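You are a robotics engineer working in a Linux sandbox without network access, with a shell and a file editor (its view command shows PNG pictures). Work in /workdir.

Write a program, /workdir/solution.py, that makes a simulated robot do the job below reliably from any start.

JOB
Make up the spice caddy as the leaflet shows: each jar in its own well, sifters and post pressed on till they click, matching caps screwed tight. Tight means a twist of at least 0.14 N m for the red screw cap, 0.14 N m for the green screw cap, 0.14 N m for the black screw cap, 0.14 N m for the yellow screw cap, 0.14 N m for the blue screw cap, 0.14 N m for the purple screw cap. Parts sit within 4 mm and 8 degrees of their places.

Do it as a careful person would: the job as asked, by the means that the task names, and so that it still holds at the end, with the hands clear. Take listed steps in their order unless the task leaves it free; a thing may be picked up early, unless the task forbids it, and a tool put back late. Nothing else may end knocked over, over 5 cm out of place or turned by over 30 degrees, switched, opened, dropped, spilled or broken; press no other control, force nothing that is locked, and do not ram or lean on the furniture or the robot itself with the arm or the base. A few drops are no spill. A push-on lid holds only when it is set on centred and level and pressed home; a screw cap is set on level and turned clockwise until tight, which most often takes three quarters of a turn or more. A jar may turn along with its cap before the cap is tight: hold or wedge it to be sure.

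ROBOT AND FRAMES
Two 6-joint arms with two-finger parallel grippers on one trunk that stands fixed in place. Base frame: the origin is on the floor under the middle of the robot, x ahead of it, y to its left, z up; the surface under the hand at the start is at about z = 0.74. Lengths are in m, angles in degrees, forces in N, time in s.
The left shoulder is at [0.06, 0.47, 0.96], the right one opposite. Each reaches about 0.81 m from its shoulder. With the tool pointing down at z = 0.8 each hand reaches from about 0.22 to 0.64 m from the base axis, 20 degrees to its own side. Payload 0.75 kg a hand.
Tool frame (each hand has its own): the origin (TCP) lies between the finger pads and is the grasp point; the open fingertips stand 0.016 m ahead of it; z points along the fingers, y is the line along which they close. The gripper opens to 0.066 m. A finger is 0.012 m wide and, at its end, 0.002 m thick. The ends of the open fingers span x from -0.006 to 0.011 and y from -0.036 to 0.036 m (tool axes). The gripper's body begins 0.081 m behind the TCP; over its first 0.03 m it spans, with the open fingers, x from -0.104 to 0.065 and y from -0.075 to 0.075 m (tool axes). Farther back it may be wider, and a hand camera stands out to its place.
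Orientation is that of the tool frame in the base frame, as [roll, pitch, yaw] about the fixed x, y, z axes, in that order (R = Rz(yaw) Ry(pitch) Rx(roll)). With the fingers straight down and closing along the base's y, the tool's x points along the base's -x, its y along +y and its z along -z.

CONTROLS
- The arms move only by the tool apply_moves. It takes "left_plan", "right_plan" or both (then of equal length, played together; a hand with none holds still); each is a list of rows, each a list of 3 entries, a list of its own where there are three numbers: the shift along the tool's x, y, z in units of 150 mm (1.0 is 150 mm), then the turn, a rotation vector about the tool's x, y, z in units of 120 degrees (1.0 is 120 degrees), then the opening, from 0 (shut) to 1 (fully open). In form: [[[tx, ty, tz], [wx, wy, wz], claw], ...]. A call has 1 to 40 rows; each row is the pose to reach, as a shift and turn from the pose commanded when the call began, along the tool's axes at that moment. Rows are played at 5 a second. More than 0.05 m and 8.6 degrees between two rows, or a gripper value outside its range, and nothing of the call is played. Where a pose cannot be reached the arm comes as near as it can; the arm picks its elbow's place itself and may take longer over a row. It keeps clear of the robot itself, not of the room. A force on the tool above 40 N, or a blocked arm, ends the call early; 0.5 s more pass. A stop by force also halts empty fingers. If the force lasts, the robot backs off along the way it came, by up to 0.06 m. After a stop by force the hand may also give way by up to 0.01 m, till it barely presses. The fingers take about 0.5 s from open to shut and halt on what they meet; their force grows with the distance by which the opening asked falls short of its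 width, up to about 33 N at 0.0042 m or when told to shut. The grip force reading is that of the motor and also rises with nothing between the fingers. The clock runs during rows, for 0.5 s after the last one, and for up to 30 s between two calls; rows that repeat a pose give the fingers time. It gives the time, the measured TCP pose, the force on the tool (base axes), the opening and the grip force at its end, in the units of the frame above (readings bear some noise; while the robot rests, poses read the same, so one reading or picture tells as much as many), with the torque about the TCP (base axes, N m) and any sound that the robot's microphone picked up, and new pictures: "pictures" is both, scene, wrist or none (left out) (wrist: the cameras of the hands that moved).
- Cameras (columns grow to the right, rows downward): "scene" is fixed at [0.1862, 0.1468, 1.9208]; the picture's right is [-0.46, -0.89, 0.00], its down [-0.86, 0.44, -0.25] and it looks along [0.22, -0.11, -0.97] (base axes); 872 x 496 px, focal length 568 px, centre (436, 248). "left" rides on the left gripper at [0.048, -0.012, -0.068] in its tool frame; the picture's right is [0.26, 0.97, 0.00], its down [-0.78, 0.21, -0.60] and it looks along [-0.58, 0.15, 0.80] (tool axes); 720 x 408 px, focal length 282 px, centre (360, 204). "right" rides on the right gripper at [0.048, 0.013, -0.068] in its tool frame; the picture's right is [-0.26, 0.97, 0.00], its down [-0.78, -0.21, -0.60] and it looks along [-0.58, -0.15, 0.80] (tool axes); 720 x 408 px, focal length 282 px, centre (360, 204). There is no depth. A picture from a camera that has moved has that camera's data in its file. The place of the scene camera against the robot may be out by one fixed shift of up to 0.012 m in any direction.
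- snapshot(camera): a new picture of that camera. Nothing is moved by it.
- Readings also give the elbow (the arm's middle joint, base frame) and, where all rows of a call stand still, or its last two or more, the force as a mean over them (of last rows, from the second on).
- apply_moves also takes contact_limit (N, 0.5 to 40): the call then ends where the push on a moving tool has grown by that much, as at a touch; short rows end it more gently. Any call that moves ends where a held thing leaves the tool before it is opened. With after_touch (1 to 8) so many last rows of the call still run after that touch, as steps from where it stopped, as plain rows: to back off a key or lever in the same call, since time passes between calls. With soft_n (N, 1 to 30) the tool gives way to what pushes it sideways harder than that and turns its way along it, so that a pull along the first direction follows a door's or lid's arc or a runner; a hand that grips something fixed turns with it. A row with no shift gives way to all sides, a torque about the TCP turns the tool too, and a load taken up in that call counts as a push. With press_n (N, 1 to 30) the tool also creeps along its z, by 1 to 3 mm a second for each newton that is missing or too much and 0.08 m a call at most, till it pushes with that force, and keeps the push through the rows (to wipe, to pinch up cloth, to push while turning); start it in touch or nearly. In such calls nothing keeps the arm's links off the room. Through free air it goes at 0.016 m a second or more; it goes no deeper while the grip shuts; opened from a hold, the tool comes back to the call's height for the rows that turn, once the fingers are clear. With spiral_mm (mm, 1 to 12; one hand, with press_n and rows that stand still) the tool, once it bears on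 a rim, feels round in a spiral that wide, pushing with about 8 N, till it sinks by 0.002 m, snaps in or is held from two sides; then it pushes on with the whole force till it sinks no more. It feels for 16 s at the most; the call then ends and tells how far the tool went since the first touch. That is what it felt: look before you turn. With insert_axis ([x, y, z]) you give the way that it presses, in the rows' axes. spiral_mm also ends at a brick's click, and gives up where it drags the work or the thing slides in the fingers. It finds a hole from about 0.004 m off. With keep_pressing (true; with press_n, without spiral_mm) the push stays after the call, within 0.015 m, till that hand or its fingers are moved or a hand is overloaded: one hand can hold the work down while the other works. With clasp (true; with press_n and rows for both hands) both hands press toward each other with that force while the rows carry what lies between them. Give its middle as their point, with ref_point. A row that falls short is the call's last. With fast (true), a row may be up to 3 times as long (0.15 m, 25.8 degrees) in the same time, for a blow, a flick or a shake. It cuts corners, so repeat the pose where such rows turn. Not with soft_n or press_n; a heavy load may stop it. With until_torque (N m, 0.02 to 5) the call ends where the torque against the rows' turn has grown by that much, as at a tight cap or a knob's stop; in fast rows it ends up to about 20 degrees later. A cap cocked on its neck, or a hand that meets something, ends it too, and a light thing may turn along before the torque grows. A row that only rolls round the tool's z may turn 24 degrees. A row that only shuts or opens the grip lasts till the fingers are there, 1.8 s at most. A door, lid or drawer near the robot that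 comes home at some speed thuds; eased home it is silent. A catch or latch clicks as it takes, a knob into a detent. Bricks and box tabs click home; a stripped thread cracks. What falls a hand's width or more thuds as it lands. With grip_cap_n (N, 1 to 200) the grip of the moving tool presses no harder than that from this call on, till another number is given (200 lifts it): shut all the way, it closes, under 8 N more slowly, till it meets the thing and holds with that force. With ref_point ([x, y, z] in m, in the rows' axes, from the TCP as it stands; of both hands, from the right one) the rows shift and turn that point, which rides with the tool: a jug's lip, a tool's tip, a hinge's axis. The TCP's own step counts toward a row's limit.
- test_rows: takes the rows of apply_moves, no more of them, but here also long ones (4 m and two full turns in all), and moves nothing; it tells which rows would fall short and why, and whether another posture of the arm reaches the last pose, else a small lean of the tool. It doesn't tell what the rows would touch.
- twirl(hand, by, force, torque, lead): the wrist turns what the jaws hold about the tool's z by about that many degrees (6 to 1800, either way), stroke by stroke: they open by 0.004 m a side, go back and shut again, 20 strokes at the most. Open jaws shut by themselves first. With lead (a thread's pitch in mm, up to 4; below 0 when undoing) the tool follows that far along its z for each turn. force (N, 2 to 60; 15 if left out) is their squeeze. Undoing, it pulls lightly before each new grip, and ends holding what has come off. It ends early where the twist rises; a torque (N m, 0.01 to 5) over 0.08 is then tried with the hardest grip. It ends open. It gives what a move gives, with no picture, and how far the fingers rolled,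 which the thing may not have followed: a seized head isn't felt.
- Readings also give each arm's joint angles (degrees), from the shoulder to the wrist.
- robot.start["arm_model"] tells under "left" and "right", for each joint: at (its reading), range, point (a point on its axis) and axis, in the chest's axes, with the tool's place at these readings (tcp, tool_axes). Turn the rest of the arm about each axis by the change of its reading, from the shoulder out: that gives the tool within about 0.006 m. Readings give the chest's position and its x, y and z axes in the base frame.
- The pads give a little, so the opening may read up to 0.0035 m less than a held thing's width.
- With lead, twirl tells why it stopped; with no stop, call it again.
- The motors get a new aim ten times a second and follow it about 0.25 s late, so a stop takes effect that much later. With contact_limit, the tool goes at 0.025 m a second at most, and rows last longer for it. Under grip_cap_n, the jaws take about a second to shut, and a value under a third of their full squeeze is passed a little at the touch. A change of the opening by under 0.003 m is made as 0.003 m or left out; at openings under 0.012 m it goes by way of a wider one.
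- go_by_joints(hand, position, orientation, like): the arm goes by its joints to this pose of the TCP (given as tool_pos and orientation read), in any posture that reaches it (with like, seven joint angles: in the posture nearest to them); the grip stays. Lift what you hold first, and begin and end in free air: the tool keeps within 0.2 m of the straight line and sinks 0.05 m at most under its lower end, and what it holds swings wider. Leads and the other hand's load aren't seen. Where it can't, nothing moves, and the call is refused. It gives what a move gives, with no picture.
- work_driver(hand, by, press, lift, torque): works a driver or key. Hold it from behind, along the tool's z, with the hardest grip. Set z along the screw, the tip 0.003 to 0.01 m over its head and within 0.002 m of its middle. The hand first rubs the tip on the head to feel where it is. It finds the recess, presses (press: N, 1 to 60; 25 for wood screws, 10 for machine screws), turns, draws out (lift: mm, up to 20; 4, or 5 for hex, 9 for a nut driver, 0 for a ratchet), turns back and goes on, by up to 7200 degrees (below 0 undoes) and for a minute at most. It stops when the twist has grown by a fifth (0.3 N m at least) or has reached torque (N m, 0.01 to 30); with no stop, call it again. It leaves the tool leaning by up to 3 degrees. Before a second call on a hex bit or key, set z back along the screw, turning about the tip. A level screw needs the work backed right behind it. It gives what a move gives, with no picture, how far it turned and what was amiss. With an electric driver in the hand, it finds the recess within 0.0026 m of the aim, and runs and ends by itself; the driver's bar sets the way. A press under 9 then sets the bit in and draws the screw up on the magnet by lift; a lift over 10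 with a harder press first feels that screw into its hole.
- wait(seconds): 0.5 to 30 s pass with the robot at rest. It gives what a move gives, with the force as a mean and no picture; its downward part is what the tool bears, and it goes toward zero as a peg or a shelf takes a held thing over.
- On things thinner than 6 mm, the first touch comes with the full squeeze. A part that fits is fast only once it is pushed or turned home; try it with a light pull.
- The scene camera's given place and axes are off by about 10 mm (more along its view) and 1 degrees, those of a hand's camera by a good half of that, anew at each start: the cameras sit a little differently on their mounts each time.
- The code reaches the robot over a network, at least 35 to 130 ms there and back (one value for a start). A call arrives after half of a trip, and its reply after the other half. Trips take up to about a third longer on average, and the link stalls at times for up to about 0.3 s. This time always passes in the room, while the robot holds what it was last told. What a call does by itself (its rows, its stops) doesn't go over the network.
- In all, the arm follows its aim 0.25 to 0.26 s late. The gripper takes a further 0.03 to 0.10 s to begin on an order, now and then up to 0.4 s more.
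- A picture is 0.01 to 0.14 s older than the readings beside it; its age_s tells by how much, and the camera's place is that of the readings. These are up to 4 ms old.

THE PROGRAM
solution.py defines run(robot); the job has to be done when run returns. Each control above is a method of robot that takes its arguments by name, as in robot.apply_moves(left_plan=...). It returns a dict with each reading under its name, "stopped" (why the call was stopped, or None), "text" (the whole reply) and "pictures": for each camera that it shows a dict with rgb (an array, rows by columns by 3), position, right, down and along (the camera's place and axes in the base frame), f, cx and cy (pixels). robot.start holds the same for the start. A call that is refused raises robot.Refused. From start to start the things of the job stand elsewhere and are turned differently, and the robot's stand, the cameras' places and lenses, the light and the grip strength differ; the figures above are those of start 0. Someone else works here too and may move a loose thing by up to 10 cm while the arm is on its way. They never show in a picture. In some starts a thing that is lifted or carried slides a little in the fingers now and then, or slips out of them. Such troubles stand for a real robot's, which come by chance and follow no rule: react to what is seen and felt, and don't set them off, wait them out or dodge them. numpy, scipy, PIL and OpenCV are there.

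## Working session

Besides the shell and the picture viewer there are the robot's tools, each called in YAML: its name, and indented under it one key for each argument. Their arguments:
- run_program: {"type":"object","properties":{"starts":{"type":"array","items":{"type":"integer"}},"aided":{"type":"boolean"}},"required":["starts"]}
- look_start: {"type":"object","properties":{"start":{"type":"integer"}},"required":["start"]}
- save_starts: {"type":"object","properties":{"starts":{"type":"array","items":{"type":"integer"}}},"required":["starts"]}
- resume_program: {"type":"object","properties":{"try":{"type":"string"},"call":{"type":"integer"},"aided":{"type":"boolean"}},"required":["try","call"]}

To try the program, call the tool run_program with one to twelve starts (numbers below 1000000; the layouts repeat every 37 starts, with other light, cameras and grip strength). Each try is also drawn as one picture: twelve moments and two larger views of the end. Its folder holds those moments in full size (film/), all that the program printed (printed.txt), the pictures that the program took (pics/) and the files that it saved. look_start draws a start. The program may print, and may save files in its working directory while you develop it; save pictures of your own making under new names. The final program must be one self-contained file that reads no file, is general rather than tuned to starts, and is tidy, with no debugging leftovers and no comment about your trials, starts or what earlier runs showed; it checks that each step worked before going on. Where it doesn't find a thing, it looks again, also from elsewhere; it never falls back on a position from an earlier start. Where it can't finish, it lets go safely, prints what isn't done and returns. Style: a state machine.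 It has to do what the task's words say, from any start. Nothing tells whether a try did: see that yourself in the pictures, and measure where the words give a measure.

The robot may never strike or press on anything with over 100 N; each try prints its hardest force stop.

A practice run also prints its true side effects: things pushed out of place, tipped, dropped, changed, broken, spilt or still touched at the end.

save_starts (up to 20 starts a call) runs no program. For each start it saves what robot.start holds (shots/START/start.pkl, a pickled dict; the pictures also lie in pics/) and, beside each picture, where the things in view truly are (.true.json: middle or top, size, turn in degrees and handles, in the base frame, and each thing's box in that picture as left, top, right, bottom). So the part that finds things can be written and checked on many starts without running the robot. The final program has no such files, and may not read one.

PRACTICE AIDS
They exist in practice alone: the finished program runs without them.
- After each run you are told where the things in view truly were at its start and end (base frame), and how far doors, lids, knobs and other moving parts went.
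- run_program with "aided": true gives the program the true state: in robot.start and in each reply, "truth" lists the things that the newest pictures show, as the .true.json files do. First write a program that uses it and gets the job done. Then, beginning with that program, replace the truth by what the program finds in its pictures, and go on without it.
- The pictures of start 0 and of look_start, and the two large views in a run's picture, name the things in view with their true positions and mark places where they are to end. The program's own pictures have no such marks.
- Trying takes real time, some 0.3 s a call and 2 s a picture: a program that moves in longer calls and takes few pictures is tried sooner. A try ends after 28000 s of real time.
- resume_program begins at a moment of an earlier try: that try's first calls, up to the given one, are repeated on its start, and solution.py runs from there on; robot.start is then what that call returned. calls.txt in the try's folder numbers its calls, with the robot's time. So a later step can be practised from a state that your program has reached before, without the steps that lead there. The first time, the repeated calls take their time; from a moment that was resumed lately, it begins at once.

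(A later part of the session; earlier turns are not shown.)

```bash
cd /workdir && cat src/f_plan.py
```

```text
# ---------------------------------------------------------------- the room

# Solids of each kind of thing: middle, half size and the radius of the upright edges.
SOLIDS = {
    "jar": [((0, 0, JAR_BODY / 2), (JAR_HALF, JAR_HALF, JAR_BODY / 2), .004), ((0, 0, .093), (.019, .019, .011), .019)],
    "sifter": [((0, 0, SIFTER_TOP / 2), (SIFTER_RADIUS, SIFTER_RADIUS, SIFTER_TOP / 2), SIFTER_RADIUS)],
    "cap": [((0, 0, CAP_TOP / 2), (CAP_RADIUS, CAP_RADIUS, CAP_TOP / 2), CAP_RADIUS)],
    "post": [((0, 0, .014), (.016, .016, .014), .016), ((0, 0, .07), (.009, .009, .05), .009),
             ((0, 0, .13), (.016, .016, .014), .016)],
    "caddy": [((0, 0, CADDY_TOP / 2), (*CADDY_HALF, CADDY_TOP / 2), 0),
              ((0, 0, PIN_TOP / 2), (.006, .006, PIN_TOP / 2), 0)],
    "pad": [((0, 0, 0), (*PAD_HALF, PAD - 0.003), .012)],
    "leaflet": [((.12 + x / 2, 0, z / 2), (.12 - x / 2, LEAFLET_HALF[1] + LEAFLET_MARGIN, z / 2), 0)
                for z in (.03, .06, .09, .13, .18, .26) for x in [0.85 * (z - .03) * np.tan(LEAFLET_LEAN)]],
}
TALLEST = TABLE + PAD + JAR_TOP
SIGHT = 0.08
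MOST_FAILURES, MOST_MOVES = 8, 10
SEAT_HEIGHT = {"jar": WELL_FLOOR, "sifter": 0.095, "cap": -0.006, "post": CADDY_TOP}
FLAT_WITHIN = {"jar": 5, "sifter": 10, "cap": 8, "post": 2}


def box_distance(points, middle, half, corner=0.0):
    beyond = abs(points - middle) - half + (corner, corner, 0)
    level = norm(np.maximum(beyond[..., :2], 0), axis=-1) + np.minimum(beyond[..., :2].max(-1), 0) - corner
    height = beyond[..., 2]
    return np.hypot(np.maximum(level, 0), np.maximum(height, 0)) + np.minimum(np.maximum(level, height), 0)


def distance_to(kind, points):
    return np.min([box_distance(points, *solid) for solid in SOLIDS[kind]], 0)


class Part:
    """A thing on the table; its pose is None while it is in a hand or not known.

    It is home once it has clicked or come tight, and done once that has been checked.
    """

    def __init__(self, kind, name="", pose=None):
        self.kind, self.name, self.pose = kind, name, pose
        self.last_seen, self.home, self.done = None, False, False
        self.moves, self.failures, self.trouble = 0, 0, ""

    def __str__(self):
        return f"{self.name.lower()} {self.kind}".strip()

    @property
    def step(self):
        """The leaflet's step in which the part is fitted."""
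        return 2 + (self.name in SPICES[3:]) if self.kind == "jar" else {"sifter": 4, "cap": 5, "post": 6}[self.kind]

    @property
    def rank(self):
        """Within a step, troublesome parts come last; one that is under way, or stands upright, comes first."""
        return self.step, self.failures // 2 + self.moves // 4, -self.moves, tilt_of(self.pose) > 45

    @property
    def given_up(self):
        return self.failures > MOST_FAILURES or self.moves > MOST_MOVES

    @property
    def centre(self):
        return centre_of(self.kind, self.pose)

    def lose(self):
        self.last_seen, self.pose = self.centre, None


class Room:
    """What is known of the table and the things on it.

    Till they have been made out, the wall and the leaflet are kept well clear of.
    """

    def __init__(self, fitter):
        self.fitter, self.front, self.wall = fitter, 0.2, 0.59
        self.chance = np.random.default_rng(0)
        self.caddy, self.leaflet, self.pads = Part("caddy"), Part("leaflet", pose=shift(0.66, 0.08, TABLE)), []
        self.loose = [Part(kind, name) for kind in ("jar", "sifter", "cap") for name in SPICES] + [Part("post")]

    def part(self, kind, name):
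        return next(p for p in self.loose if (p.kind, p.name) == (kind, name))

    def base_of(self, part):
        """The thing that a part is fitted to."""
        below = {"sifter": "jar", "cap": "sifter"}.get(part.kind)
        return self.part(below, part.name) if below else self.caddy

    def seat_of(self, part):
        """The pose in which a part is let go of; a cap has yet to be screwed down from there."""
        place = WELLS[part.name] if part.kind == "jar" else TCP
        return levelled(self.base_of(part).pose @ shift(*place + UP * SEAT_HEIGHT[part.kind]))

    def on_caddy(self, part):
        return part.pose is not None and (abs(carry(inv(self.caddy.pose), part.centre)[:2]) < CADDY_HALF).all()

    def on_seat(self, part):
        """Whether the part is on its seat, though perhaps not yet home."""
        return part.done or (self.is_due(part) and tilt_of(part.pose) < 20
                             and norm((part.pose - self.seat_of(part))[:3, 3]) < 0.012)

    def is_due(self, part):
        return not part.done and not part.given_up and (self.base_of(part).done or self.base_of(part) is self.caddy)

    def move_caddy(self, pose):
        for part in filter(self.on_caddy, self.loose):
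            part.pose = pose @ inv(self.caddy.pose) @ part.pose
        self.caddy.pose = pose

    def settled(self, kind, pose):
        """The pose, put flat on the table or pad if it all but is."""
        flat = levelled(pose)
        gap = TABLE + floor_of(kind, flat) - self.ground(centre_of(kind, flat))
        level = abs(pose[2, :3]).max() > np.cos(rad(FLAT_WITHIN[kind]))
        return shift(z=-gap) @ flat if level and abs(gap) < 0.004 else pose

    def things(self, without=()):
        return [p for p in (self.caddy, self.leaflet, *self.loose) if p.pose is not None and p not in without]

    def distances(self, points, without=(), ground=True):
        """From each point to the nearest obstacle, up to SIGHT. The table may be all but touched."""
        x, y, z = np.moveaxis(points, -1, 0)
        fixed = [np.full(x.shape, SIGHT), self.wall + 0.004 - y,
                 box_distance(points, (self.front, self.wall, 1.015), (0.265, 0.057, 0.02)),
                 box_distance(points, (0, 0, 0), (0.175, 1, 0.845)),
                 *(box_distance(points, shoulder, (0.07, 0.07, 0.12), 0.07) for shoulder in SHOULDERS.values()),
                 np.maximum(y - self.wall + TABLE_WIDTH + 0.05, z - TALLEST)]
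        nearest = np.min(fixed + [z - TABLE + 0.003] * ground, 0)
        for thing in self.things(without) + self.pads * ground:
            size = SIGHT + max(norm(np.abs(middle) + half) for middle, half, _ in SOLIDS[thing.kind])
            origin = thing.pose[:3, 3]
            near = (abs(x - origin[0]) < size) & (abs(y - origin[1]) < size) & (z < origin[2] + size)
            if near.any():
                nearest[near] = np.minimum(nearest[near], distance_to(thing.kind, carry(inv(thing.pose), points[near])))
        return nearest

    def clearance(self, arm, joints, opening, without=(), load=None, ground=True):
        """How near the arm comes to anything at each posture; load holds points that ride with the tool."""
        points, radii = arm_points(arm, joints, opening, load)
        return (self.distances(points, without, ground) - radii).min(-1)

    def ground(self, points, near=0.0):
        """The height of the table or pad under points."""
        under = [distance_to("pad", carry(inv(pad.pose), points) * (1, 1, 0)) < near for pad in self.pads]
        return TABLE + PAD * np.any(under + [np.zeros(points.shape[:-1], bool)], 0)


@lru_cache(None)
def hand_model(wedging):
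    """Points on the hand (tool frame), how each goes along y with the opening, and their radii.

    Fingers that may wedge a neighbour aside count as being as thin as their tips.
    """
    sections = np.array(FINGER_SECTIONS)[::-1]
    sections[:, 3] = np.maximum(sections[:, 3] - 0.014 * wedging, sections[-1, 3])
    finger = []
    for z in (.016, .009, .001, -.008, -.018, -.029, -.041, -.055, -.069):
        low, high, thick = (np.interp(z, sections[:, 0], sections[:, k]) for k in (1, 2, 3))
        finger += [(low, 0, z), (high, 0, z), (low, .7 * thick, z), (high, .7 * thick, z), ((low + high) / 2, thick, z)]
    rim = grid(np.linspace(-1, 1, 5), np.linspace(-1, 1, 5), (0,))
    rim = rim[abs(rim).max(1) == 1]
    body = np.r_[grid((-.026, .026), np.linspace(-.06, .06, 9), (-.081,)),
                 grid(np.linspace(-.026, .026, 5), (-.075, .075), (-.081, -.104)),
                 rim * (.013, .036, 0) + (.053, 0, -.066), grid((.067,), (-.036, 0, .036), (-.095,)),
                 rim * (.021, .023, 0) + (-.083, 0, -.098), grid((-.104,), (-.023, 0, .023), (-.111, -.124, -.137))]
    wrist = grid((0,), (0,), (-.125, -.16, -.2))
    counts = [len(finger), len(finger), len(body), len(wrist)]
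    return (np.r_[finger, np.multiply(finger, (1, -1, 1)), body, wrist],
            np.repeat([0.5, -0.5, 0, 0], counts)[:, None] * (0, 1, 0), np.repeat([0, 0, 0, 0.036], counts))


def arm_points(arm, joints, opening, load=None):
    """Balls that cover the hand, its load and the forearm at each posture: middles and radii."""
    points, spread, radii = hand_model(arm.wedging)
    poses = arm.tool_at(joints)
    wrist, elbow = carry(poses, -UP * HAND)[:, None], elbow_of(arm.side, joints)[:, None]
    groups = [carry(poses, points + spread * np.reshape(opening, (-1, 1, 1))),
              wrist + (elbow - wrist) * np.linspace(0.15, 1, 6)[:, None],
              carry(poses, np.zeros((0, 3)) if load is None else load)]
    return np.concatenate(groups, 1), np.r_[radii, np.full(6, 0.034), np.zeros(groups[2].shape[1])]


def load_of(arm):
    return carry(arm.in_hand, hull_of(arm.held.kind)) if arm.held else None


def route(room, arm, goal, lowest=0.0):
    """A clear path of joint readings to the goal's, no higher than it needs to be, or None."""
    ends, load, opening = np.array([arm.read, goal]), load_of(arm), max(arm.width, arm.claw * WIDEST)
    poses, at_ends = arm.tool_at(ends), room.clearance(arm, ends, opening, load=load)

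    def climb(pose, height):
        top = arm.within_reach(shift(z=max(0, height - pose[2, 3])) @ pose)
        return arm.joints_for(between(pose, top, 4)[1:])

    def judged(vias):
        """How much clearance the path through the vias lacks, whether it is safe, and the path."""
        path = in_steps(np.r_[ends[:1], np.clip(vias, JOINT_LOW, JOINT_HIGH), ends[1:]], rad(1))
        marks = carry(arm.tool_at(path), grid((-.1, .1), (0,), (0, .05)))
        travel = norm(np.diff(marks, axis=0), axis=2).max(1)
        samples = resampled(np.c_[path, np.r_[0, np.cumsum(travel)]], travel / 0.015)
        gone, clear = samples[:, 6], room.clearance(arm, samples[:, :6], opening, load=load)
        needed = np.minimum(0.022, np.minimum(at_ends[0] + gone * 0.1, at_ends[1] + gone[::-1] * 0.1) - 0.005)
        lack = np.maximum(0, needed - clear)
        return (lack ** 2).sum(), lack.max() < 0.014 and clear.min() > min(0.004, *at_ends) - 0.002, path, vias

    best = (np.inf,)
    heights = np.arange(max(poses[:, 2, 3].min(), lowest), 1.1, 0.03)
    for tucked, height in itertools.product((False, True), np.r_[heights, 1.1]):
        rise, fall = climb(poses[0], height), climb(poses[1], height)[::-1]
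        middle = (rise[-1] + fall[0]) / 2
        if tucked:
            middle[1:5] = inverse(arm.side, frame(pointing(0), np.r_[arm.shoulder[:2] + (0.36, 0), height]))[1:5]
        best = min(best, judged(np.r_[rise, [middle], fall]), key=by_cost)
        if best[0] == 0:
            break
    for _ in range(250):
        if best[0] < 0.003 ** 2:
            break
        bump = np.exp(-0.5 * ((np.arange(7) - room.chance.integers(7)) / room.chance.uniform(0.3, 1.5)) ** 2)
        best = min(best, judged(best[3] + np.outer(bump, room.chance.normal(0, rad([3, 3, 3, 7, 6, 10])))), key=by_cost)
    if best[0]:  #D
        D("route margin", round(best[0] ** .5, 4), best[1], _, at_ends.round(3), poses[:, :3, 3].round(2).tolist())  #D
    return best[2] if best[1] else None


# ---------------------------------------------------------------- grasps and places

class Grasps:
    """The ways to hold one kind of part: tool poses in its frame, openings and costs."""

    def __init__(self, kind):
        rows = []

        def add(spins, pitches, spot, pinch, width, cost, cants=(0,)):
            for spin, pitch, cant, spare in itertools.product(rad(spins), pitches, cants, (0.021, 0.01)):
                rotation = turn(2, spin) @ turn(1, np.pi - rad(pitch))
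                square, canted = (frame(rotation @ turn(0, rad(c)), spot) @ shift(*-np.array(pinch)) for c in (0, cant))
                rows.append((canted, square, width, min(WIDEST, width + spare), pitch,
                             cost(pitch) + abs(cant) / 8 + (spare < 0.02) * 0.9))

        def slanting(pitch):
            return (pitch / 25) ** 2

        all_round, square_on = np.arange(0, 360, 15), np.arange(0, 360, 90)
        leans = np.r_[0, np.kron((10, 20, 30, 39, 46, 54, 62, 70), (1, -1))]
        sideways, from_below = np.kron((75, 90, 105, 120), (1, -1)), np.kron((126, 134, 141), (1, -1))
        if kind == "jar":
            def awkward(pitch):
                return abs(pitch) / 40 + 2.5 * (-65 < pitch < 0)
            add(square_on, np.arange(-30, 31, 15), UP * 0.072, (-0.005, 0, 0), 2 * JAR_HALF, awkward)
            add(square_on, np.r_[-135:-29:15, 30:136:15], UP * 0.058, TCP, 2 * JAR_HALF, awkward, (0, 12, -12))
            add(square_on, np.arange(45, 136, 15), UP * 0.058, UP * 0.009, 2 * JAR_HALF, lambda p: 4 + p / 40)
            add(square_on, (-135, -120, -90, 90, 120, 135), UP * 0.024, TCP, 2 * JAR_HALF, lambda p: 7, (0, 12, -12))
        elif kind == "sifter":
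            add(all_round, leans, UP * 0.0075, (0.0025, 0, 0.0112), 2 * SIFTER_RADIUS, slanting)
            add(all_round, sideways, UP * 0.006, (0.002, 0, 0.006), 2 * SIFTER_RADIUS, slanting)
            add(all_round, from_below, UP * 0.004, (0.0025, 0, 0.0112), 2 * SIFTER_RADIUS, lambda p: 25)
        elif kind == "cap":
            add(all_round, leans, UP * 0.015, (0.001, 0, 0.004), 2 * CAP_RADIUS, slanting)
            add(all_round, np.r_[sideways, from_below], UP * 0.012, (0.002, 0, 0.006), 2 * CAP_RADIUS, slanting)
            add(all_round, (46, -46, 54, -54), UP * 0.018, (0.002, 0, 0.01), 2 * CAP_RADIUS, lambda p: 9)
        elif kind == "post":
            pitches = np.r_[-120:-14:15, 0:121:15]
            add(all_round, pitches, UP * 0.13, (0.001, 0, 0.004), 0.032, lambda p: abs(p) / 90 + 0.5 * (p < 0))
            for height, depth in itertools.product((0.05, 0.072), (0.003, 0.011)):
                add(all_round, pitches[abs(pitches) >= 60], UP * height, (0.002, 0, depth), 0.016,
                    lambda p: 1 + 80 * depth)
        else:
            add((90, 270), leans, (-0.04, -0.046, CADDY_TOP - 0.001), TCP, 0.035, lambda p: (p / 30) ** 2)
        self.poses, self.squared, self.widths, self.openings, self.pitches, self.costs = map(np.array, zip(*rows))


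grasps_of = lru_cache(None)(Grasps)
BACK_OFF = {"jar": 0.065, "sifter": 0.04, "cap": 0.05, "post": 0.05, "caddy": 0.05}
SINK = {"jar": CADDY_TOP - WELL_FLOOR, "sifter": 0.009, "cap": 0.018, "post": PIN_TOP - CADDY_TOP, "caddy": 0.0}
HOVER = {"jar": 0.045, "sifter": 0.025, "cap": 0.034, "post": 0.115, "caddy": 0.012}
FITTING_PITCHES = {"jar": (0, 45), "sifter": (-20, 20), "cap": (-20, 20), "post": (-15, 15), "caddy": (-90, 90)}


def posture_cost(arm, poses):
    """Small for tool poses that the arm takes with ease, infinite for those it cannot take."""
    joints = arm.joints_for(poses)
    spare, lean = deg(joint_room(joints)), 180 - tilt_of(poses)
    cost = np.maximum(0, 1 - spare / 12) + (np.maximum(0, lean - 35) / 25) ** 2 + (joints[..., 3] / 2.5) ** 2
    cost += sum(2 * np.exp(-(norm(joints - posture, axis=-1) / rad(35)) ** 2) for posture in arm.shunned[-4:])
    return np.where((spare > (0.6 if arm.wedging else 2)) & (lean < 68), cost + 0.1 * abs(joints[..., 5]), np.inf)


def crowding_cost(room, arm, poses, backs, openings, without):
    """The cost of coming near things on the straight ways between tool poses and poses farther back."""
    clear = np.min([room.clearance(arm, arm.joints_for(poses + (backs - poses) * t), openings, without, ground=False)
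                    for t in (0, 0.3, 0.65, 1)], 0)
    points, radii = arm_points(arm, arm.joints_for(poses), openings)
    above = (points[..., 2] - radii - room.ground(points, 0.005)).min(1)
    under_sill = np.clip((points[..., 1].max(1) - room.wall + 0.07) / 0.03, 0, 1.5)
    cost = (np.maximum(0, 0.016 - clear) / 0.007) ** 2 + (np.maximum(0, 0.002 - above) / 0.003) ** 2 + under_sill
    return np.where((clear > 0.002) & (above > -0.001), cost, np.inf)


def best_of(room, arm, holds, goals, prices, rise, without):
    """The cheapest pair of a hold and a goal for a part, to be set down from rise above it."""
    poses = goals[None] @ holds[0][:, None]
    costs = holds[2][:, None] + prices + posture_cost(arm, poses)
    costs[~arm.reaches(shift(z=rise) @ poses)] = np.inf
    order, best = cheapest(costs.ravel(), 1200), (np.inf, 0, None)
    for start in range(0, len(order), 100):
        i, j = np.unravel_index(order[start:start + 100], costs.shape)
        if costs[i[0], j[0]] >= best[0] - 0.1:
            break
        backs = shift(z=0.05) @ poses[i, j], poses[i, j] @ shift(z=-0.05)
        total = costs[i, j] + np.maximum(*(crowding_cost(room, arm, poses[i, j], back, holds[1][i] + 0.01, without)
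                                           for back in backs))
        if total.min() < best[0]:
            best = total.min(), i[total.argmin()], goals[j[total.argmin()]]
    return best


def best_place(room, arm, part, holds, seat, avoid=()):
    """The cheapest way to put a part on its seat, or else down: (cost, hold's index, the part's pose).

    holds are tool poses in the part's frame, with the widths and the costs of these grips.
    """
    if seat is not None:
        goals = spun(seat, {"jar": 4, "caddy": 1}.get(part.kind, 24))
        beneath = [p for p in room.loose if p.done and p.name == part.name]
        return best_of(room, arm, holds, goals, 0, HOVER[part.kind] - 0.004, [part] + beneath)
    if part.kind in TOPS:
        return flat_place(room, arm, part, holds, avoid)
    best = (np.inf, 0, None)
    for places in (standing_places, lying_places):
        if best[0] > 8:
            best = min(best, best_of(room, arm, holds, *places(room, arm, part, avoid), 0.012, [part]), key=by_cost)
    return best


def flat_place(room, arm, part, holds, avoid):
    """The cheapest way to put down a sifter or cap: flat, else rim first, or on edge if it is held from below."""
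    tools = holds[0]
    pitches, middle = np.arctan2(tools[:, 2, 0], -tools[:, 2, 2]), frame(origin=centre_of(part.kind, inv(tools)))
    tips = np.sign(pitches) * np.where(abs(pitches) > rad(97), np.pi / 2, np.maximum(0, abs(pitches) - rad(46)))
    tipped = tools @ middle @ frame(turn(1, -tips)) @ inv(tools @ middle)
    tipped[:, 2, 3] -= TABLE + floor_of(part.kind, tipped)
    places = standing_places(room, arm, part, avoid)
    cost, i, place = best_of(room, arm, (tipped @ tools, *holds[1:]), *places, 0.012, [part])
    return cost, i, None if place is None else place @ tipped[i]


def toppled(kind, pose):
    """How a sifter or cap comes to rest that is let go of on its rim."""
    axis, pivot = pose[:3, 2], frame(origin=min(carry(pose, hull_of(kind)), key=itemgetter(2)))
    rest = unit(axis * (1, 1, 0)) if abs(axis[2]) < 0.5 else UP * np.sign(axis[2])
    return pivot @ frame(swing(axis, rest)) @ inv(pivot) @ pose


def usable_grasps(room, arm, part, pose, among=slice(None)):
    """The indices and costs of the best grasps by which the arm can take the part at this pose."""
    grasps = grasps_of(part.kind)
    poses = pose @ grasps.poses
    backs = poses @ shift(z=-BACK_OFF[part.kind])
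    costs = np.where(arm.reaches(backs), grasps.costs + posture_cost(arm, poses), np.inf)
    chosen = cheapest(costs, len(costs))[among]
    for some in np.array_split(chosen, len(chosen) // 150 + 1) if len(chosen) else ():
        costs[some] += crowding_cost(room, arm, poses[some], backs[some], grasps.openings[some], [part])
    chosen = chosen[cheapest(costs[chosen], 80)]
    return chosen, costs[chosen]


def wedging_grasps(room, arm, part):
    """Grasps for which the fingers may wedge a neighbour aside, graze the table and come close to the leaflet."""
    leaflet = room.leaflet.pose
    side = np.sign(carry(inv(leaflet), part.centre)[1])
    arm.wedging, room.leaflet.pose = True, leaflet @ shift(y=-side * LEAFLET_MARGIN)
    found = usable_grasps(room, arm, part, shift(z=0.002) @ part.pose)
    arm.wedging, room.leaflet.pose = False, leaflet
    return found


def spun(poses, count):
    return (poses[..., None, :, :] @ frame(turn(2, np.arange(count) * 2 * np.pi / count))).reshape(-1, 4, 4)


def free_places(room, part, places, avoid):
    """The cost of the clutter round each pose of a part; infinite where it cannot rest."""
    core = carry(places, np.outer(np.linspace(0.15, 0.85, 3), UP) * HEIGHTS[part.kind])
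    around = (core[:, :, None] + turn(2, np.arange(8) * np.pi / 4)[:, :, 0] * 0.034).reshape(len(core), -1, 3)
    free = np.min([room.distances(core, [part], ground=False)]
                  + [distance_to("caddy", carry(inv(pose), core)) - 0.015 for pose in avoid], 0).min(1)
    good = (free > 0.038) & (np.ptp(room.ground(around), axis=1) == 0) & (around[..., 0].min(1) > room.front)
    away = norm(core[:, 1] - part.last_seen, axis=1)
    return np.where(good, 40 * (SIGHT - free) + 0.5 * away + part.moves * (away < 0.05), np.inf)


def cheapest(costs, count):
    return np.argsort(costs)[:min(count, np.isfinite(costs).sum())]


def table_spots(room, arm):
    spots = grid(np.arange(room.front + 0.04, 0.68, 0.02), np.arange(-0.4, room.wall - 0.085, 0.02), (TABLE,))
    spots = spots[norm((spots - arm.shoulder)[:, :2], axis=1) < 0.7]
    return np.c_[spots[:, :2], room.ground(spots)]


def standing_places(room, arm, part, avoid):
    """Free, level places from which the fitting hand can take the part upright: poses and costs."""
    places = frame(origin=table_spots(room, arm))
    radius = norm((places[:, :3, 3] - room.fitter.shoulder)[:, :2], axis=1)
    costs = 3 + free_places(room, part, places, avoid) + np.interp(radius, (0, 0.33, 0.5, 0.75), (6.6, 0, 0, 3))
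    if not len(avoid):
        costs += np.select([radius < 0.64, radius < 0.64 + 0.01 * part.failures], [0, 3], np.inf)
    chosen, turns = cheapest(costs, 60)[::3], 16
    places, costs = spun(places[chosen], turns).reshape(-1, turns, 4, 4), costs[chosen, None] + np.zeros(turns)
    distinct = turns // 4 if part.kind == "jar" else 1
    out_of_reach = 3 if len(avoid) else 12 if arm.held or tilt_of(part.pose) > 20 else np.inf
    for i, k in np.ndindex(len(places), distinct):
        taking = usable_grasps(room, room.fitter, part, places[i, k], slice(0, 120 // distinct, 5 - distinct))[1]
        costs[i, k::distinct] += taking.min(initial=out_of_reach)
    return places.reshape(-1, 4, 4), costs.ravel()


def lying_places(room, arm, part, avoid):
    """Free places to lay the part down, best so that the fitting hand can take it slantwise by its top."""
    lying = on_its_side(part.kind)
    grasps, spots, count = grasps_of(part.kind), table_spots(room, arm), 4 if part.kind == "jar" else 24
    from_above = (lying @ grasps.poses)[:, 2, 2] < 0.001 - np.sin(rad(grasps.pitches))
    poses, prices = [], []
    for heading in rad(np.arange(0, 360, 30)):
        places = frame(turn(2, heading), spots) @ lying
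        clutter = free_places(room, part, places, avoid)
        places, clutter = places[np.isfinite(clutter)], clutter[np.isfinite(clutter)]
        for pitch, price in ((45, 6), (75, 13), (105, 18)):
            grasp = np.where(from_above & (grasps.pitches == pitch), grasps.costs, np.inf).argmin()
            tools = places @ grasps.poses[grasp]
            backs = tools @ shift(z=-BACK_OFF[part.kind])
            costs = price + clutter + posture_cost(room.fitter, np.array([tools, backs])).mean(0)
            some = cheapest(costs, 30)
            if len(some):
                costs = costs[some] + crowding_cost(room, room.fitter, tools[some], backs[some], 0.054, [part])
                poses += list(spun(places[some[cheapest(costs, 5)]], count))
                prices += list(np.repeat(costs[cheapest(costs, 5)], count))
    return np.reshape(poses, (-1, 4, 4)), np.array(prices)


def plan_move(room, arms, part, seat, avoid=()):
    """How to take the part to its seat, or else to a handier place: (arm, grasp's index, seat or None)."""
    grasps, plans = grasps_of(part.kind), []
    usable = [(arm, *usable_grasps(room, arm, part, part.pose)) for arm in arms]
    if part.failures and not any(len(chosen) for _, chosen, _ in usable):
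        usable = [(arm, *wedging_grasps(room, arm, part)) for arm in arms]
    for to_seat in (True, False) if seat is not None else (False,):
        for arm, chosen, costs in (u for u in usable if len(u[1])):
            if to_seat:
                pitches = grasps.pitches[chosen]
                costs = np.where(pitches == np.clip(pitches, *FITTING_PITCHES[part.kind]), costs, np.inf)
            cost, i, _ = best_place(room, arm, part, (grasps.squared[chosen], grasps.widths[chosen], costs),
                                    seat if to_seat else None, avoid)
            if np.isfinite(cost):
                plans.append((cost, arm, chosen[i], seat if to_seat else None))
        if part.kind == "caddy" or (plans and (part.moves or min(plan[0] for plan in plans) < 4)):
            break
    D("plans", str(part), [(round(float(c), 1), a.side, int(grasps.pitches[g]), s is not None) for c, a, g, s in plans])  #D
    return min(plans, key=by_cost)[1:] if plans else None


def well_reach(poses):
    """For caddy poses, the distance from the left shoulder to the farthest well."""
    return norm((carry(poses, list(WELLS.values())) - SHOULDERS["left"])[..., :2], axis=-1).max(-1)


WELL_REACH = 0.583


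def caddy_berth(room):
    """Where to slide the caddy so that the left hand can point straight down at every well."""
    start, best = room.caddy.pose, (np.inf, None)
    yaw = yaw_of(start)
    options = grid(np.arange(room.front + 0.09, 0.56, 0.005), np.arange(-0.02, 0.26, 0.005),
                   yaw + np.clip(-np.pi / 2 - yaw, -rad(20), rad(20)) * np.array([0, 0.5, 1]))
    poses = frame(turn(2, options[:, 2]), np.c_[options[:, :2], np.full(len(options), TABLE)])
    rims = carry(poses, hull_of("caddy")[::2] * (1, 1, 0))
    gaps = np.min([distance_to("pad", carry(inv(pad.pose), rims)).min(1) for pad in room.pads]
                  + [rims[..., 0].min(1) - room.front + 0.005], 0)
    costs = (10 * norm(poses[:, :3, 3] - start[:3, 3], axis=1) + abs(options[:, 2] - yaw)
             + 150 * np.maximum(0, 0.016 - gaps) + 150 * np.maximum(0, well_reach(poses) - WELL_REACH + 0.012))
    costs[(gaps < 0.002) | (well_reach(poses) > WELL_REACH)] = np.inf
    for k in np.argsort(costs)[:min(150, np.isfinite(costs).sum())]:
        cost = costs[k] + 0.4 * len(in_the_way(room, poses[k]))
        if cost < best[0]:
            best = cost, poses[k]
    return best[1]


def in_the_way(room, berth):
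    """The loose parts that lie on the caddy, or that it would meet on its way to the berth."""
    track, parts = inv(between(room.caddy.pose, berth, 8)), []
    for part in room.loose:
        if part.pose is not None and not room.on_seat(part):
            gaps = distance_to("caddy", carry(track @ part.pose, hull_of(part.kind)) * (1, 1, 0) + UP * 0.02).min(1)
            if gaps.min() < np.clip(gaps[0] - 0.002, 0.004, 0.014):
                parts.append(part)
    return parts
```

```bash
cd /workdir && cat src/g_scout.py
```

```text
# ---------------------------------------------------------------- looking around

MOST_VIEWS = 60
CADDY_STRAYS = (0.4, 0.4, 1.0, 0.2, 0.2, 0.03)
SLIPS = (((-8, -4, 0, 4, 8), (0,), (0, .004, .008)),
         ((0,), (0,), (.012, .015, .018, .021, .024)),
         ((-24, -12, 0, 12, 24), (-.006, 0, .006), (-.004, .004, .012, .02)))


def glances(points):
    """Points to be seen, each from four sides: the points and the directions to see them from."""
    sides = unit(turn(2, np.arange(4) * np.pi / 2 + np.pi / 4)[:, :, 0] + UP * 0.9)
    return np.repeat(points, 4, 0), np.tile(sides, (len(points), 1))


def features_of(part):
    """The points that tell a part's pose, and the directions to see them from."""
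    if part.kind == "jar":
        faces = spun(part.pose, 4)
        points = np.r_[grid((-.016, 0, .016), (-LABEL_OUT,), (LABEL_HEIGHT,)), grid((-.014, .014), (.01,), (JAR_TOP,))]
        return carry(faces, points).reshape(-1, 3), np.repeat(unit(1.1 * UP - faces[:, :3, 1]), len(points), 0)
    if part.kind == "caddy":
        points, sides = glances(np.array([(part.pose @ layout)[:3, 2] for _, layout in prints_of("caddy", "")]))
    else:
        points, sides = glances(carry(part.pose, hull_of(part.kind)[::5]))
    return points, unit(sides + 0.7 * UP)


def sight_of(view, cameras, points, sides, free):
    """How well cameras like the view's, at these poses, would show each point from its side."""
    pixels = np.int32(np.clip(view.project(inv(cameras), points), 0, np.array(free.shape[::-1]) - 1))
    rays = cameras[:, None, :3, 3] - points
    distance = norm(rays, axis=2)
    facing = np.maximum(0, (rays * sides).sum(2) / distance)
    return free[pixels[..., 1], pixels[..., 0]] * facing ** 4 * np.minimum(1, 0.18 / distance) ** 3


def vantages(room, arm, targets, seen, lowest, near, haste):
    """Postures from which the arm's camera adds most to what the seen views show of the targets."""
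    (points, sides), chance, count, load = targets, room.chance, 2500, load_of(arm)
    shown = sum((sight_of(v, v.camera[None], points, sides, v.free)[0] for v in seen), np.zeros(len(points)))
    wanted, free = np.exp(-3 * (shown - shown.min())), cv2.erode(arm.last_view.free, np.ones((21, 21)))
    picked = chance.choice(len(points), count, p=wanted / wanted.sum())
    ways = unit(sides[picked] + chance.normal(0, 0.35, (count, 3)))
    eyes = points[picked] + ways * chance.uniform(0.14, 0.3, (count, 1))
    rotations = pointing(*chance.uniform((-np.pi, 0, -np.pi), (np.pi, rad(40), np.pi), (count, 3)).T)
    poses = frame(rotations, eyes - rotations @ arm.mount[:3, 3])
    poses[:, 2, 3] = np.maximum(poses[:, 2, 3], lowest)
    joints = arm.joints_for(poses)
    joints = joints[(joint_room(joints) > rad(6)) & (abs(joints[:, 3]) < rad(70))][:500]
    gains = sight_of(arm.last_view, arm.tool_at(joints) @ arm.mount, points, sides, free) @ wanted
    joints = joints[np.argsort(-gains / (1 + haste * abs(joints - near).max(1)))][:150]
    return joints[room.clearance(arm, joints, WIDEST, load=load) > 0.025][:4]


def slips_of(arm, pitches, shifts, depths):
    """How the held part may sit in the tool after a slip."""
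    spin, cant = rad({"cap": (10, 0), "jar": (0, 7)}.get(arm.held.kind, (0, 0)))
    return [frame(turn(1, pitch) @ turn(0, k * cant), (x, 0, z)) @ arm.in_hand @ frame(turn(2, k * spin))
            for pitch, x, z, k in grid(rad(pitches), shifts, depths, (-1, 0, 1) if spin or cant else (0,))]


def borne_out(fit):
    """Whether the views show the part where the fit has it."""
    if fit.kind == "caddy":
        return fit.prints > (1.4 if fit.moved < 0.005 else 2.4)
    prints = fit.prints / fit.prints_due if fit.prints_due else 0.5
    return (fit.edges + 2.3) / (fit.edges_due + 5) + 0.35 * prints > 0.69


class Scout:
    """Moves the arms about the room and keeps what is known of it up to date."""

    def __init__(self, room, arms):
        self.room, self.arms, self.at_work = room, arms, set(arms)
        self.views, self.sightings, self.caddy_astray = [], [], False

    def unseen(self):
        return [p for p in self.room.loose if p.pose is None and all(arm.held is not p for arm in self.arms)]

    def missing(self):
        return [p for p in self.unseen() if not p.given_up]

    def lowest(self):
        """How low a hand may cross the table."""
        lost = [p for p in self.unseen() if p.last_seen is not None]
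        return max([(TALLEST + 0.12) * self.caddy_astray]
                   + [TABLE + PAD + min(HEIGHTS[p.kind] + 0.05, 0.175) for p in self.unseen()]
                   + [min(p.last_seen[2] + HEIGHTS[p.kind] / 2 + 0.04, 0.99) for p in lost])

    def park(self, arm):
        if arm in self.at_work:
            rest = frame(pointing(0), arm.shoulder * (1, 0.93, 1) + (0.24, 0, 0.07))
            self.follow_route(arm, arm.joints_for(rest))
            self.at_work.remove(arm)

    def follow_route(self, arm, joints):
        path = route(self.room, arm, joints, self.lowest())
        if path is None:
            raise Trouble("there is no clear way")
        arm.follow(path)
        arm.resync()

    def travel(self, arm, joints):
        """Takes an arm to a posture, the other one being out of its way."""
        for other in self.arms:
            if other is not arm:
                self.park(other)
        self.at_work.add(arm)
        self.follow_route(arm, joints)

    def look(self, arm, targets, seen, near=None, haste=0.15):
        """A new view that adds to the seen ones."""
        for joints in vantages(self.room, arm, targets, seen, self.lowest(), arm.read if near is None else near, haste):
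            if route(self.room, arm, joints, self.lowest()) is not None:
                self.travel(arm, joints)
                break
        view = arm.view()
        if arm.held:
            view.mask(load_of(arm))
        return view

    def calibrate_on_caddy(self, arm):
        """Views the caddy from all round, to learn where it is and what the arm's readings are out by."""
        caddy, seen, count = self.room.caddy, [], 0
        while count < 8:
            if len(seen) > 20:
                raise Trouble("the caddy is not to be seen")
            if caddy.pose is None:
                targets = glances(grid((.42, .58), (-.1, .05, .2), (TABLE,)))
            else:
                targets = features_of(caddy)
            seen.append(self.look(arm, targets, seen, haste=0.0))
            fit = find_caddy(seen[-1])
            if fit:
                count += 1
                self.sightings.append((0, fit.evidence[0]))
                guess = caddy.pose if caddy.pose is not None else on_table(fit.pose)
                caddy.pose, = calibrate(self.arms, [guess], self.sightings)
            D("cal", arm.side, fit and round(fit.prints, 1), deg(arm.read).round(), deg(arm.errors[:6]).round(1))  #D
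        self.views += seen
        for view in self.views:
            view.place()

    def scan(self, arm, spots, count):
        """Adds views of those spots of the table that are open to view."""
        room = self.room
        covered = np.min([distance_to(p.kind, carry(inv(p.pose), spots)) for p in (room.caddy, room.leaflet)], 0) < 0
        for _ in range(0 if covered.all() else count):
            self.views = self.views[-MOST_VIEWS:] + [self.look(arm, glances(spots[~covered]), self.views)]

    def scan_side(self, arm, count):
        across = np.arange(0.05, 0.69, 0.06) if arm.side == "left" else np.arange(0.05, -0.56, -0.06)
        self.scan(arm, grid(np.arange(0.27, 0.76, 0.06), across, (TABLE + 0.03,)), count)

    def find_prints(self):
        for part in self.missing():
            others = [p for p in self.room.things() if p.kind != "leaflet"]
            fit = part.kind != "post" and find_by_print(self.views, part.kind, part.name, others)
            if fit:
                part.pose = self.room.settled(part.kind, fit.pose)
                D("found", part, fit)  #D

    def find_post(self):
        room, post = self.room, self.room.part("post", "")
        fit = post in self.missing() and find_post(self.views, room.things(), (room.front, room.wall))
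        if fit:
            post.pose = room.settled("post", fit.pose)
            D("found", post, fit)  #D

    def find_tumbled(self, arm, part):
        """Follows up an outline like the part's; an end that is seen to be without a print is the open one."""
        room, views = self.room, []
        fit = find_tumbled(self.views[-8:], part.kind, room)
        if fit:
            part.pose = fit.pose
            try:
                for _ in range(6):
                    views.append(self.look(arm, features_of(part), views))
            finally:
                part.pose = None
            priors = spun(end_for_end(part.kind, fit.pose), 36 if part.kind == "cap" else 1)
            fit = best_fit(views, part, priors, 3, RESTING)
            D("outline", part, fit)  #D
            if fit.witnesses > 1 and borne_out(fit):
                part.pose = room.settled(part.kind, fit.pose)

    def map_room(self):
        """Calibrates on all the parts found so far and maps the table; gives whether pads and leaflet showed."""
        room, sightings = self.room, []
        parts = [p for p in room.things() if prints_of(p.kind, p.name)]
        fits = [Fit(self.views, p.kind, p.name, p.pose, spread=FLAT if p is room.caddy else LOOSE) for p in parts]
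        for index, fit in enumerate(fits):
            sightings += [(index, e.of_prints()) for e in fit.evidence if e.prints > 0.3]
        for part, pose in zip(parts, calibrate(self.arms, [fit.pose for fit in fits], sightings)):
            part.pose = pose
        for view in self.views:
            view.place()
        room.front, room.wall = edges = find_table_edges(self.views, parts)
        colours = table_map(self.views, PAD, parts, edges)
        room.pads, leaflet = [Part("pad", pose=pose) for pose in find_pads(colours)], find_leaflet(colours)
        if leaflet is not None:
            room.leaflet.pose = leaflet
        for part in parts[1:]:
            part.pose = room.settled(part.kind, part.pose)
        D("room", np.round(edges, 3), len(room.pads), leaflet is not None and leaflet[:2, 3].round(3), room)  #D
        return leaflet is not None and len(room.pads) == 2

    def update(self, part, views, spread=RESTING):
        """Refines a part's pose if the views show it about where it was; gives the fit, else None."""
        prior = levelled(part.pose) if part.kind in TOPS and tilt_of(part.pose) < 8 else part.pose
        fit = best_fit(views, part, [prior], 9, spread)
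        if not borne_out(fit):
            fit = best_fit(views, part, spun(prior, 36 if part.kind == "cap" else 1), 20, spread)
        D(" update", part, fit, "moved", ((fit.pose - part.pose)[:3, 3] * 1e3).round(1))  #D
        if not borne_out(fit):
            return None
        if part.kind == "caddy":
            self.room.move_caddy(fit.pose)
        part.pose = fit.pose
        return fit

    def measure(self, arm, part, views, near, spread):
        """Adds views till the part is measured from two sides; gives whether it is there at all.

        A jar's outline alone is too vague to build on, so each of its fits begins anew.
        """
        prior = part.pose
        for _ in range(4):
            if part.kind == "jar":
                part.pose = prior
            views.append(self.look(arm, features_of(part), views, near, haste=0.6))
            fit = len(views) > 1 and self.update(part, views, spread)
            if fit and fit.witnesses > 1 and fit.prints >= {"caddy": 4.1, "jar": 0.5}.get(part.kind, 0):
                break
        return bool(fit)

    def seek_caddy(self, arm):
        """Looks round the caddy's last place from high up, and follows up any of its labels that shows."""
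        room, views, likely = self.room, [], self.room.caddy.pose
        for _ in range(16):
            views.append(self.look(arm, features_of(Part("caddy", pose=likely)), views))
            guesses = [on_table(pose) for view in views for _, _, pose in guesses_in(view, "caddy", "")
                       if (abs(to_twist(inv(room.caddy.pose) @ pose)) < CADDY_STRAYS).all()]
            fit = best_fit(views, room.caddy, guesses + [likely], 20, FLAT)
            D(" seek", len(guesses), fit)  #D
            if fit.prints > 3.4:
                room.move_caddy(fit.pose)
                self.caddy_astray = False
                return
            likely = fit.pose if fit.prints else shift(*room.chance.uniform(-0.08, 0.08, 2)) @ room.caddy.pose
        raise Trouble("the caddy is not where it was")

    def examine(self, arm, part, views=(), near=None, spread=RESTING):
        """Measures a part afresh; one that is not there, nor has gone along with the caddy, goes missing."""
        room, near = self.room, arm.read if near is None else near
        if not self.caddy_astray and self.measure(arm, part, list(views), near, spread):
            return
        if room.on_caddy(part) or self.caddy_astray:
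            self.caddy_astray = True
            self.seek_caddy(arm)
            if self.measure(arm, part, [], near, spread):
                return
        if part in room.loose and not part.done:
            part.lose()
        raise Trouble(f"the {part} is not where it was")

    def check_hold(self, arm):
        """Measures how the held part sits in the fingers; gives False if it hides its prints."""
        view, part = arm.view(), arm.held
        axis = unit(arm.in_hand[:3, 2] * (1, 0, 1))
        axes, before = view.tool @ frame(turn(1, np.arctan2(axis[0], axis[2]))), view.tool @ arm.in_hand
        due = evidence_of(view, part.kind, part.name, before, 2)
        if part.kind == "jar" and not due.prints_due and due.edges_due < 20:
            return False
        fit = max((best_fit([view], part, [before], reach, HELD, axes) for reach in (2, 6)), key=by_support)
        if fit.prints_due and not fit.prints:
            by_outline = best_fit([view], Part(part.kind), [before], 3, HELD, axes)
            turned = best_fit([view], part, spun(by_outline.pose, 72 if part.kind == "cap" else 1), 3, HELD, axes)
            fit = max(by_outline, turned, key=by_support) if turned.prints else by_outline
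        for ranges in SLIPS:
            if fit.outline < 0.7 or not fit.witnesses:
                slipped = best_fit([view], part, view.tool @ slips_of(arm, *ranges), 6, HELD, axes)
                fit = slipped if slipped.witnesses and slipped.support > fit.support + 0.2 else fit
        D(" hold", part, fit, "slid", (to_twist(inv(view.tool) @ fit.pose @ inv(arm.in_hand)) * np.repeat([57.3, 1e3], 3)).round(1), arm.width)  #D
        if not (fit.outline > 0.3 if part.kind == "post" else fit.witnesses and borne_out(fit)):
            raise Trouble(f"the {part} is not to be seen in the hand")
        arm.in_hand = inv(view.tool) @ fit.pose
        return part.kind == "post" or fit.prints > 0
```

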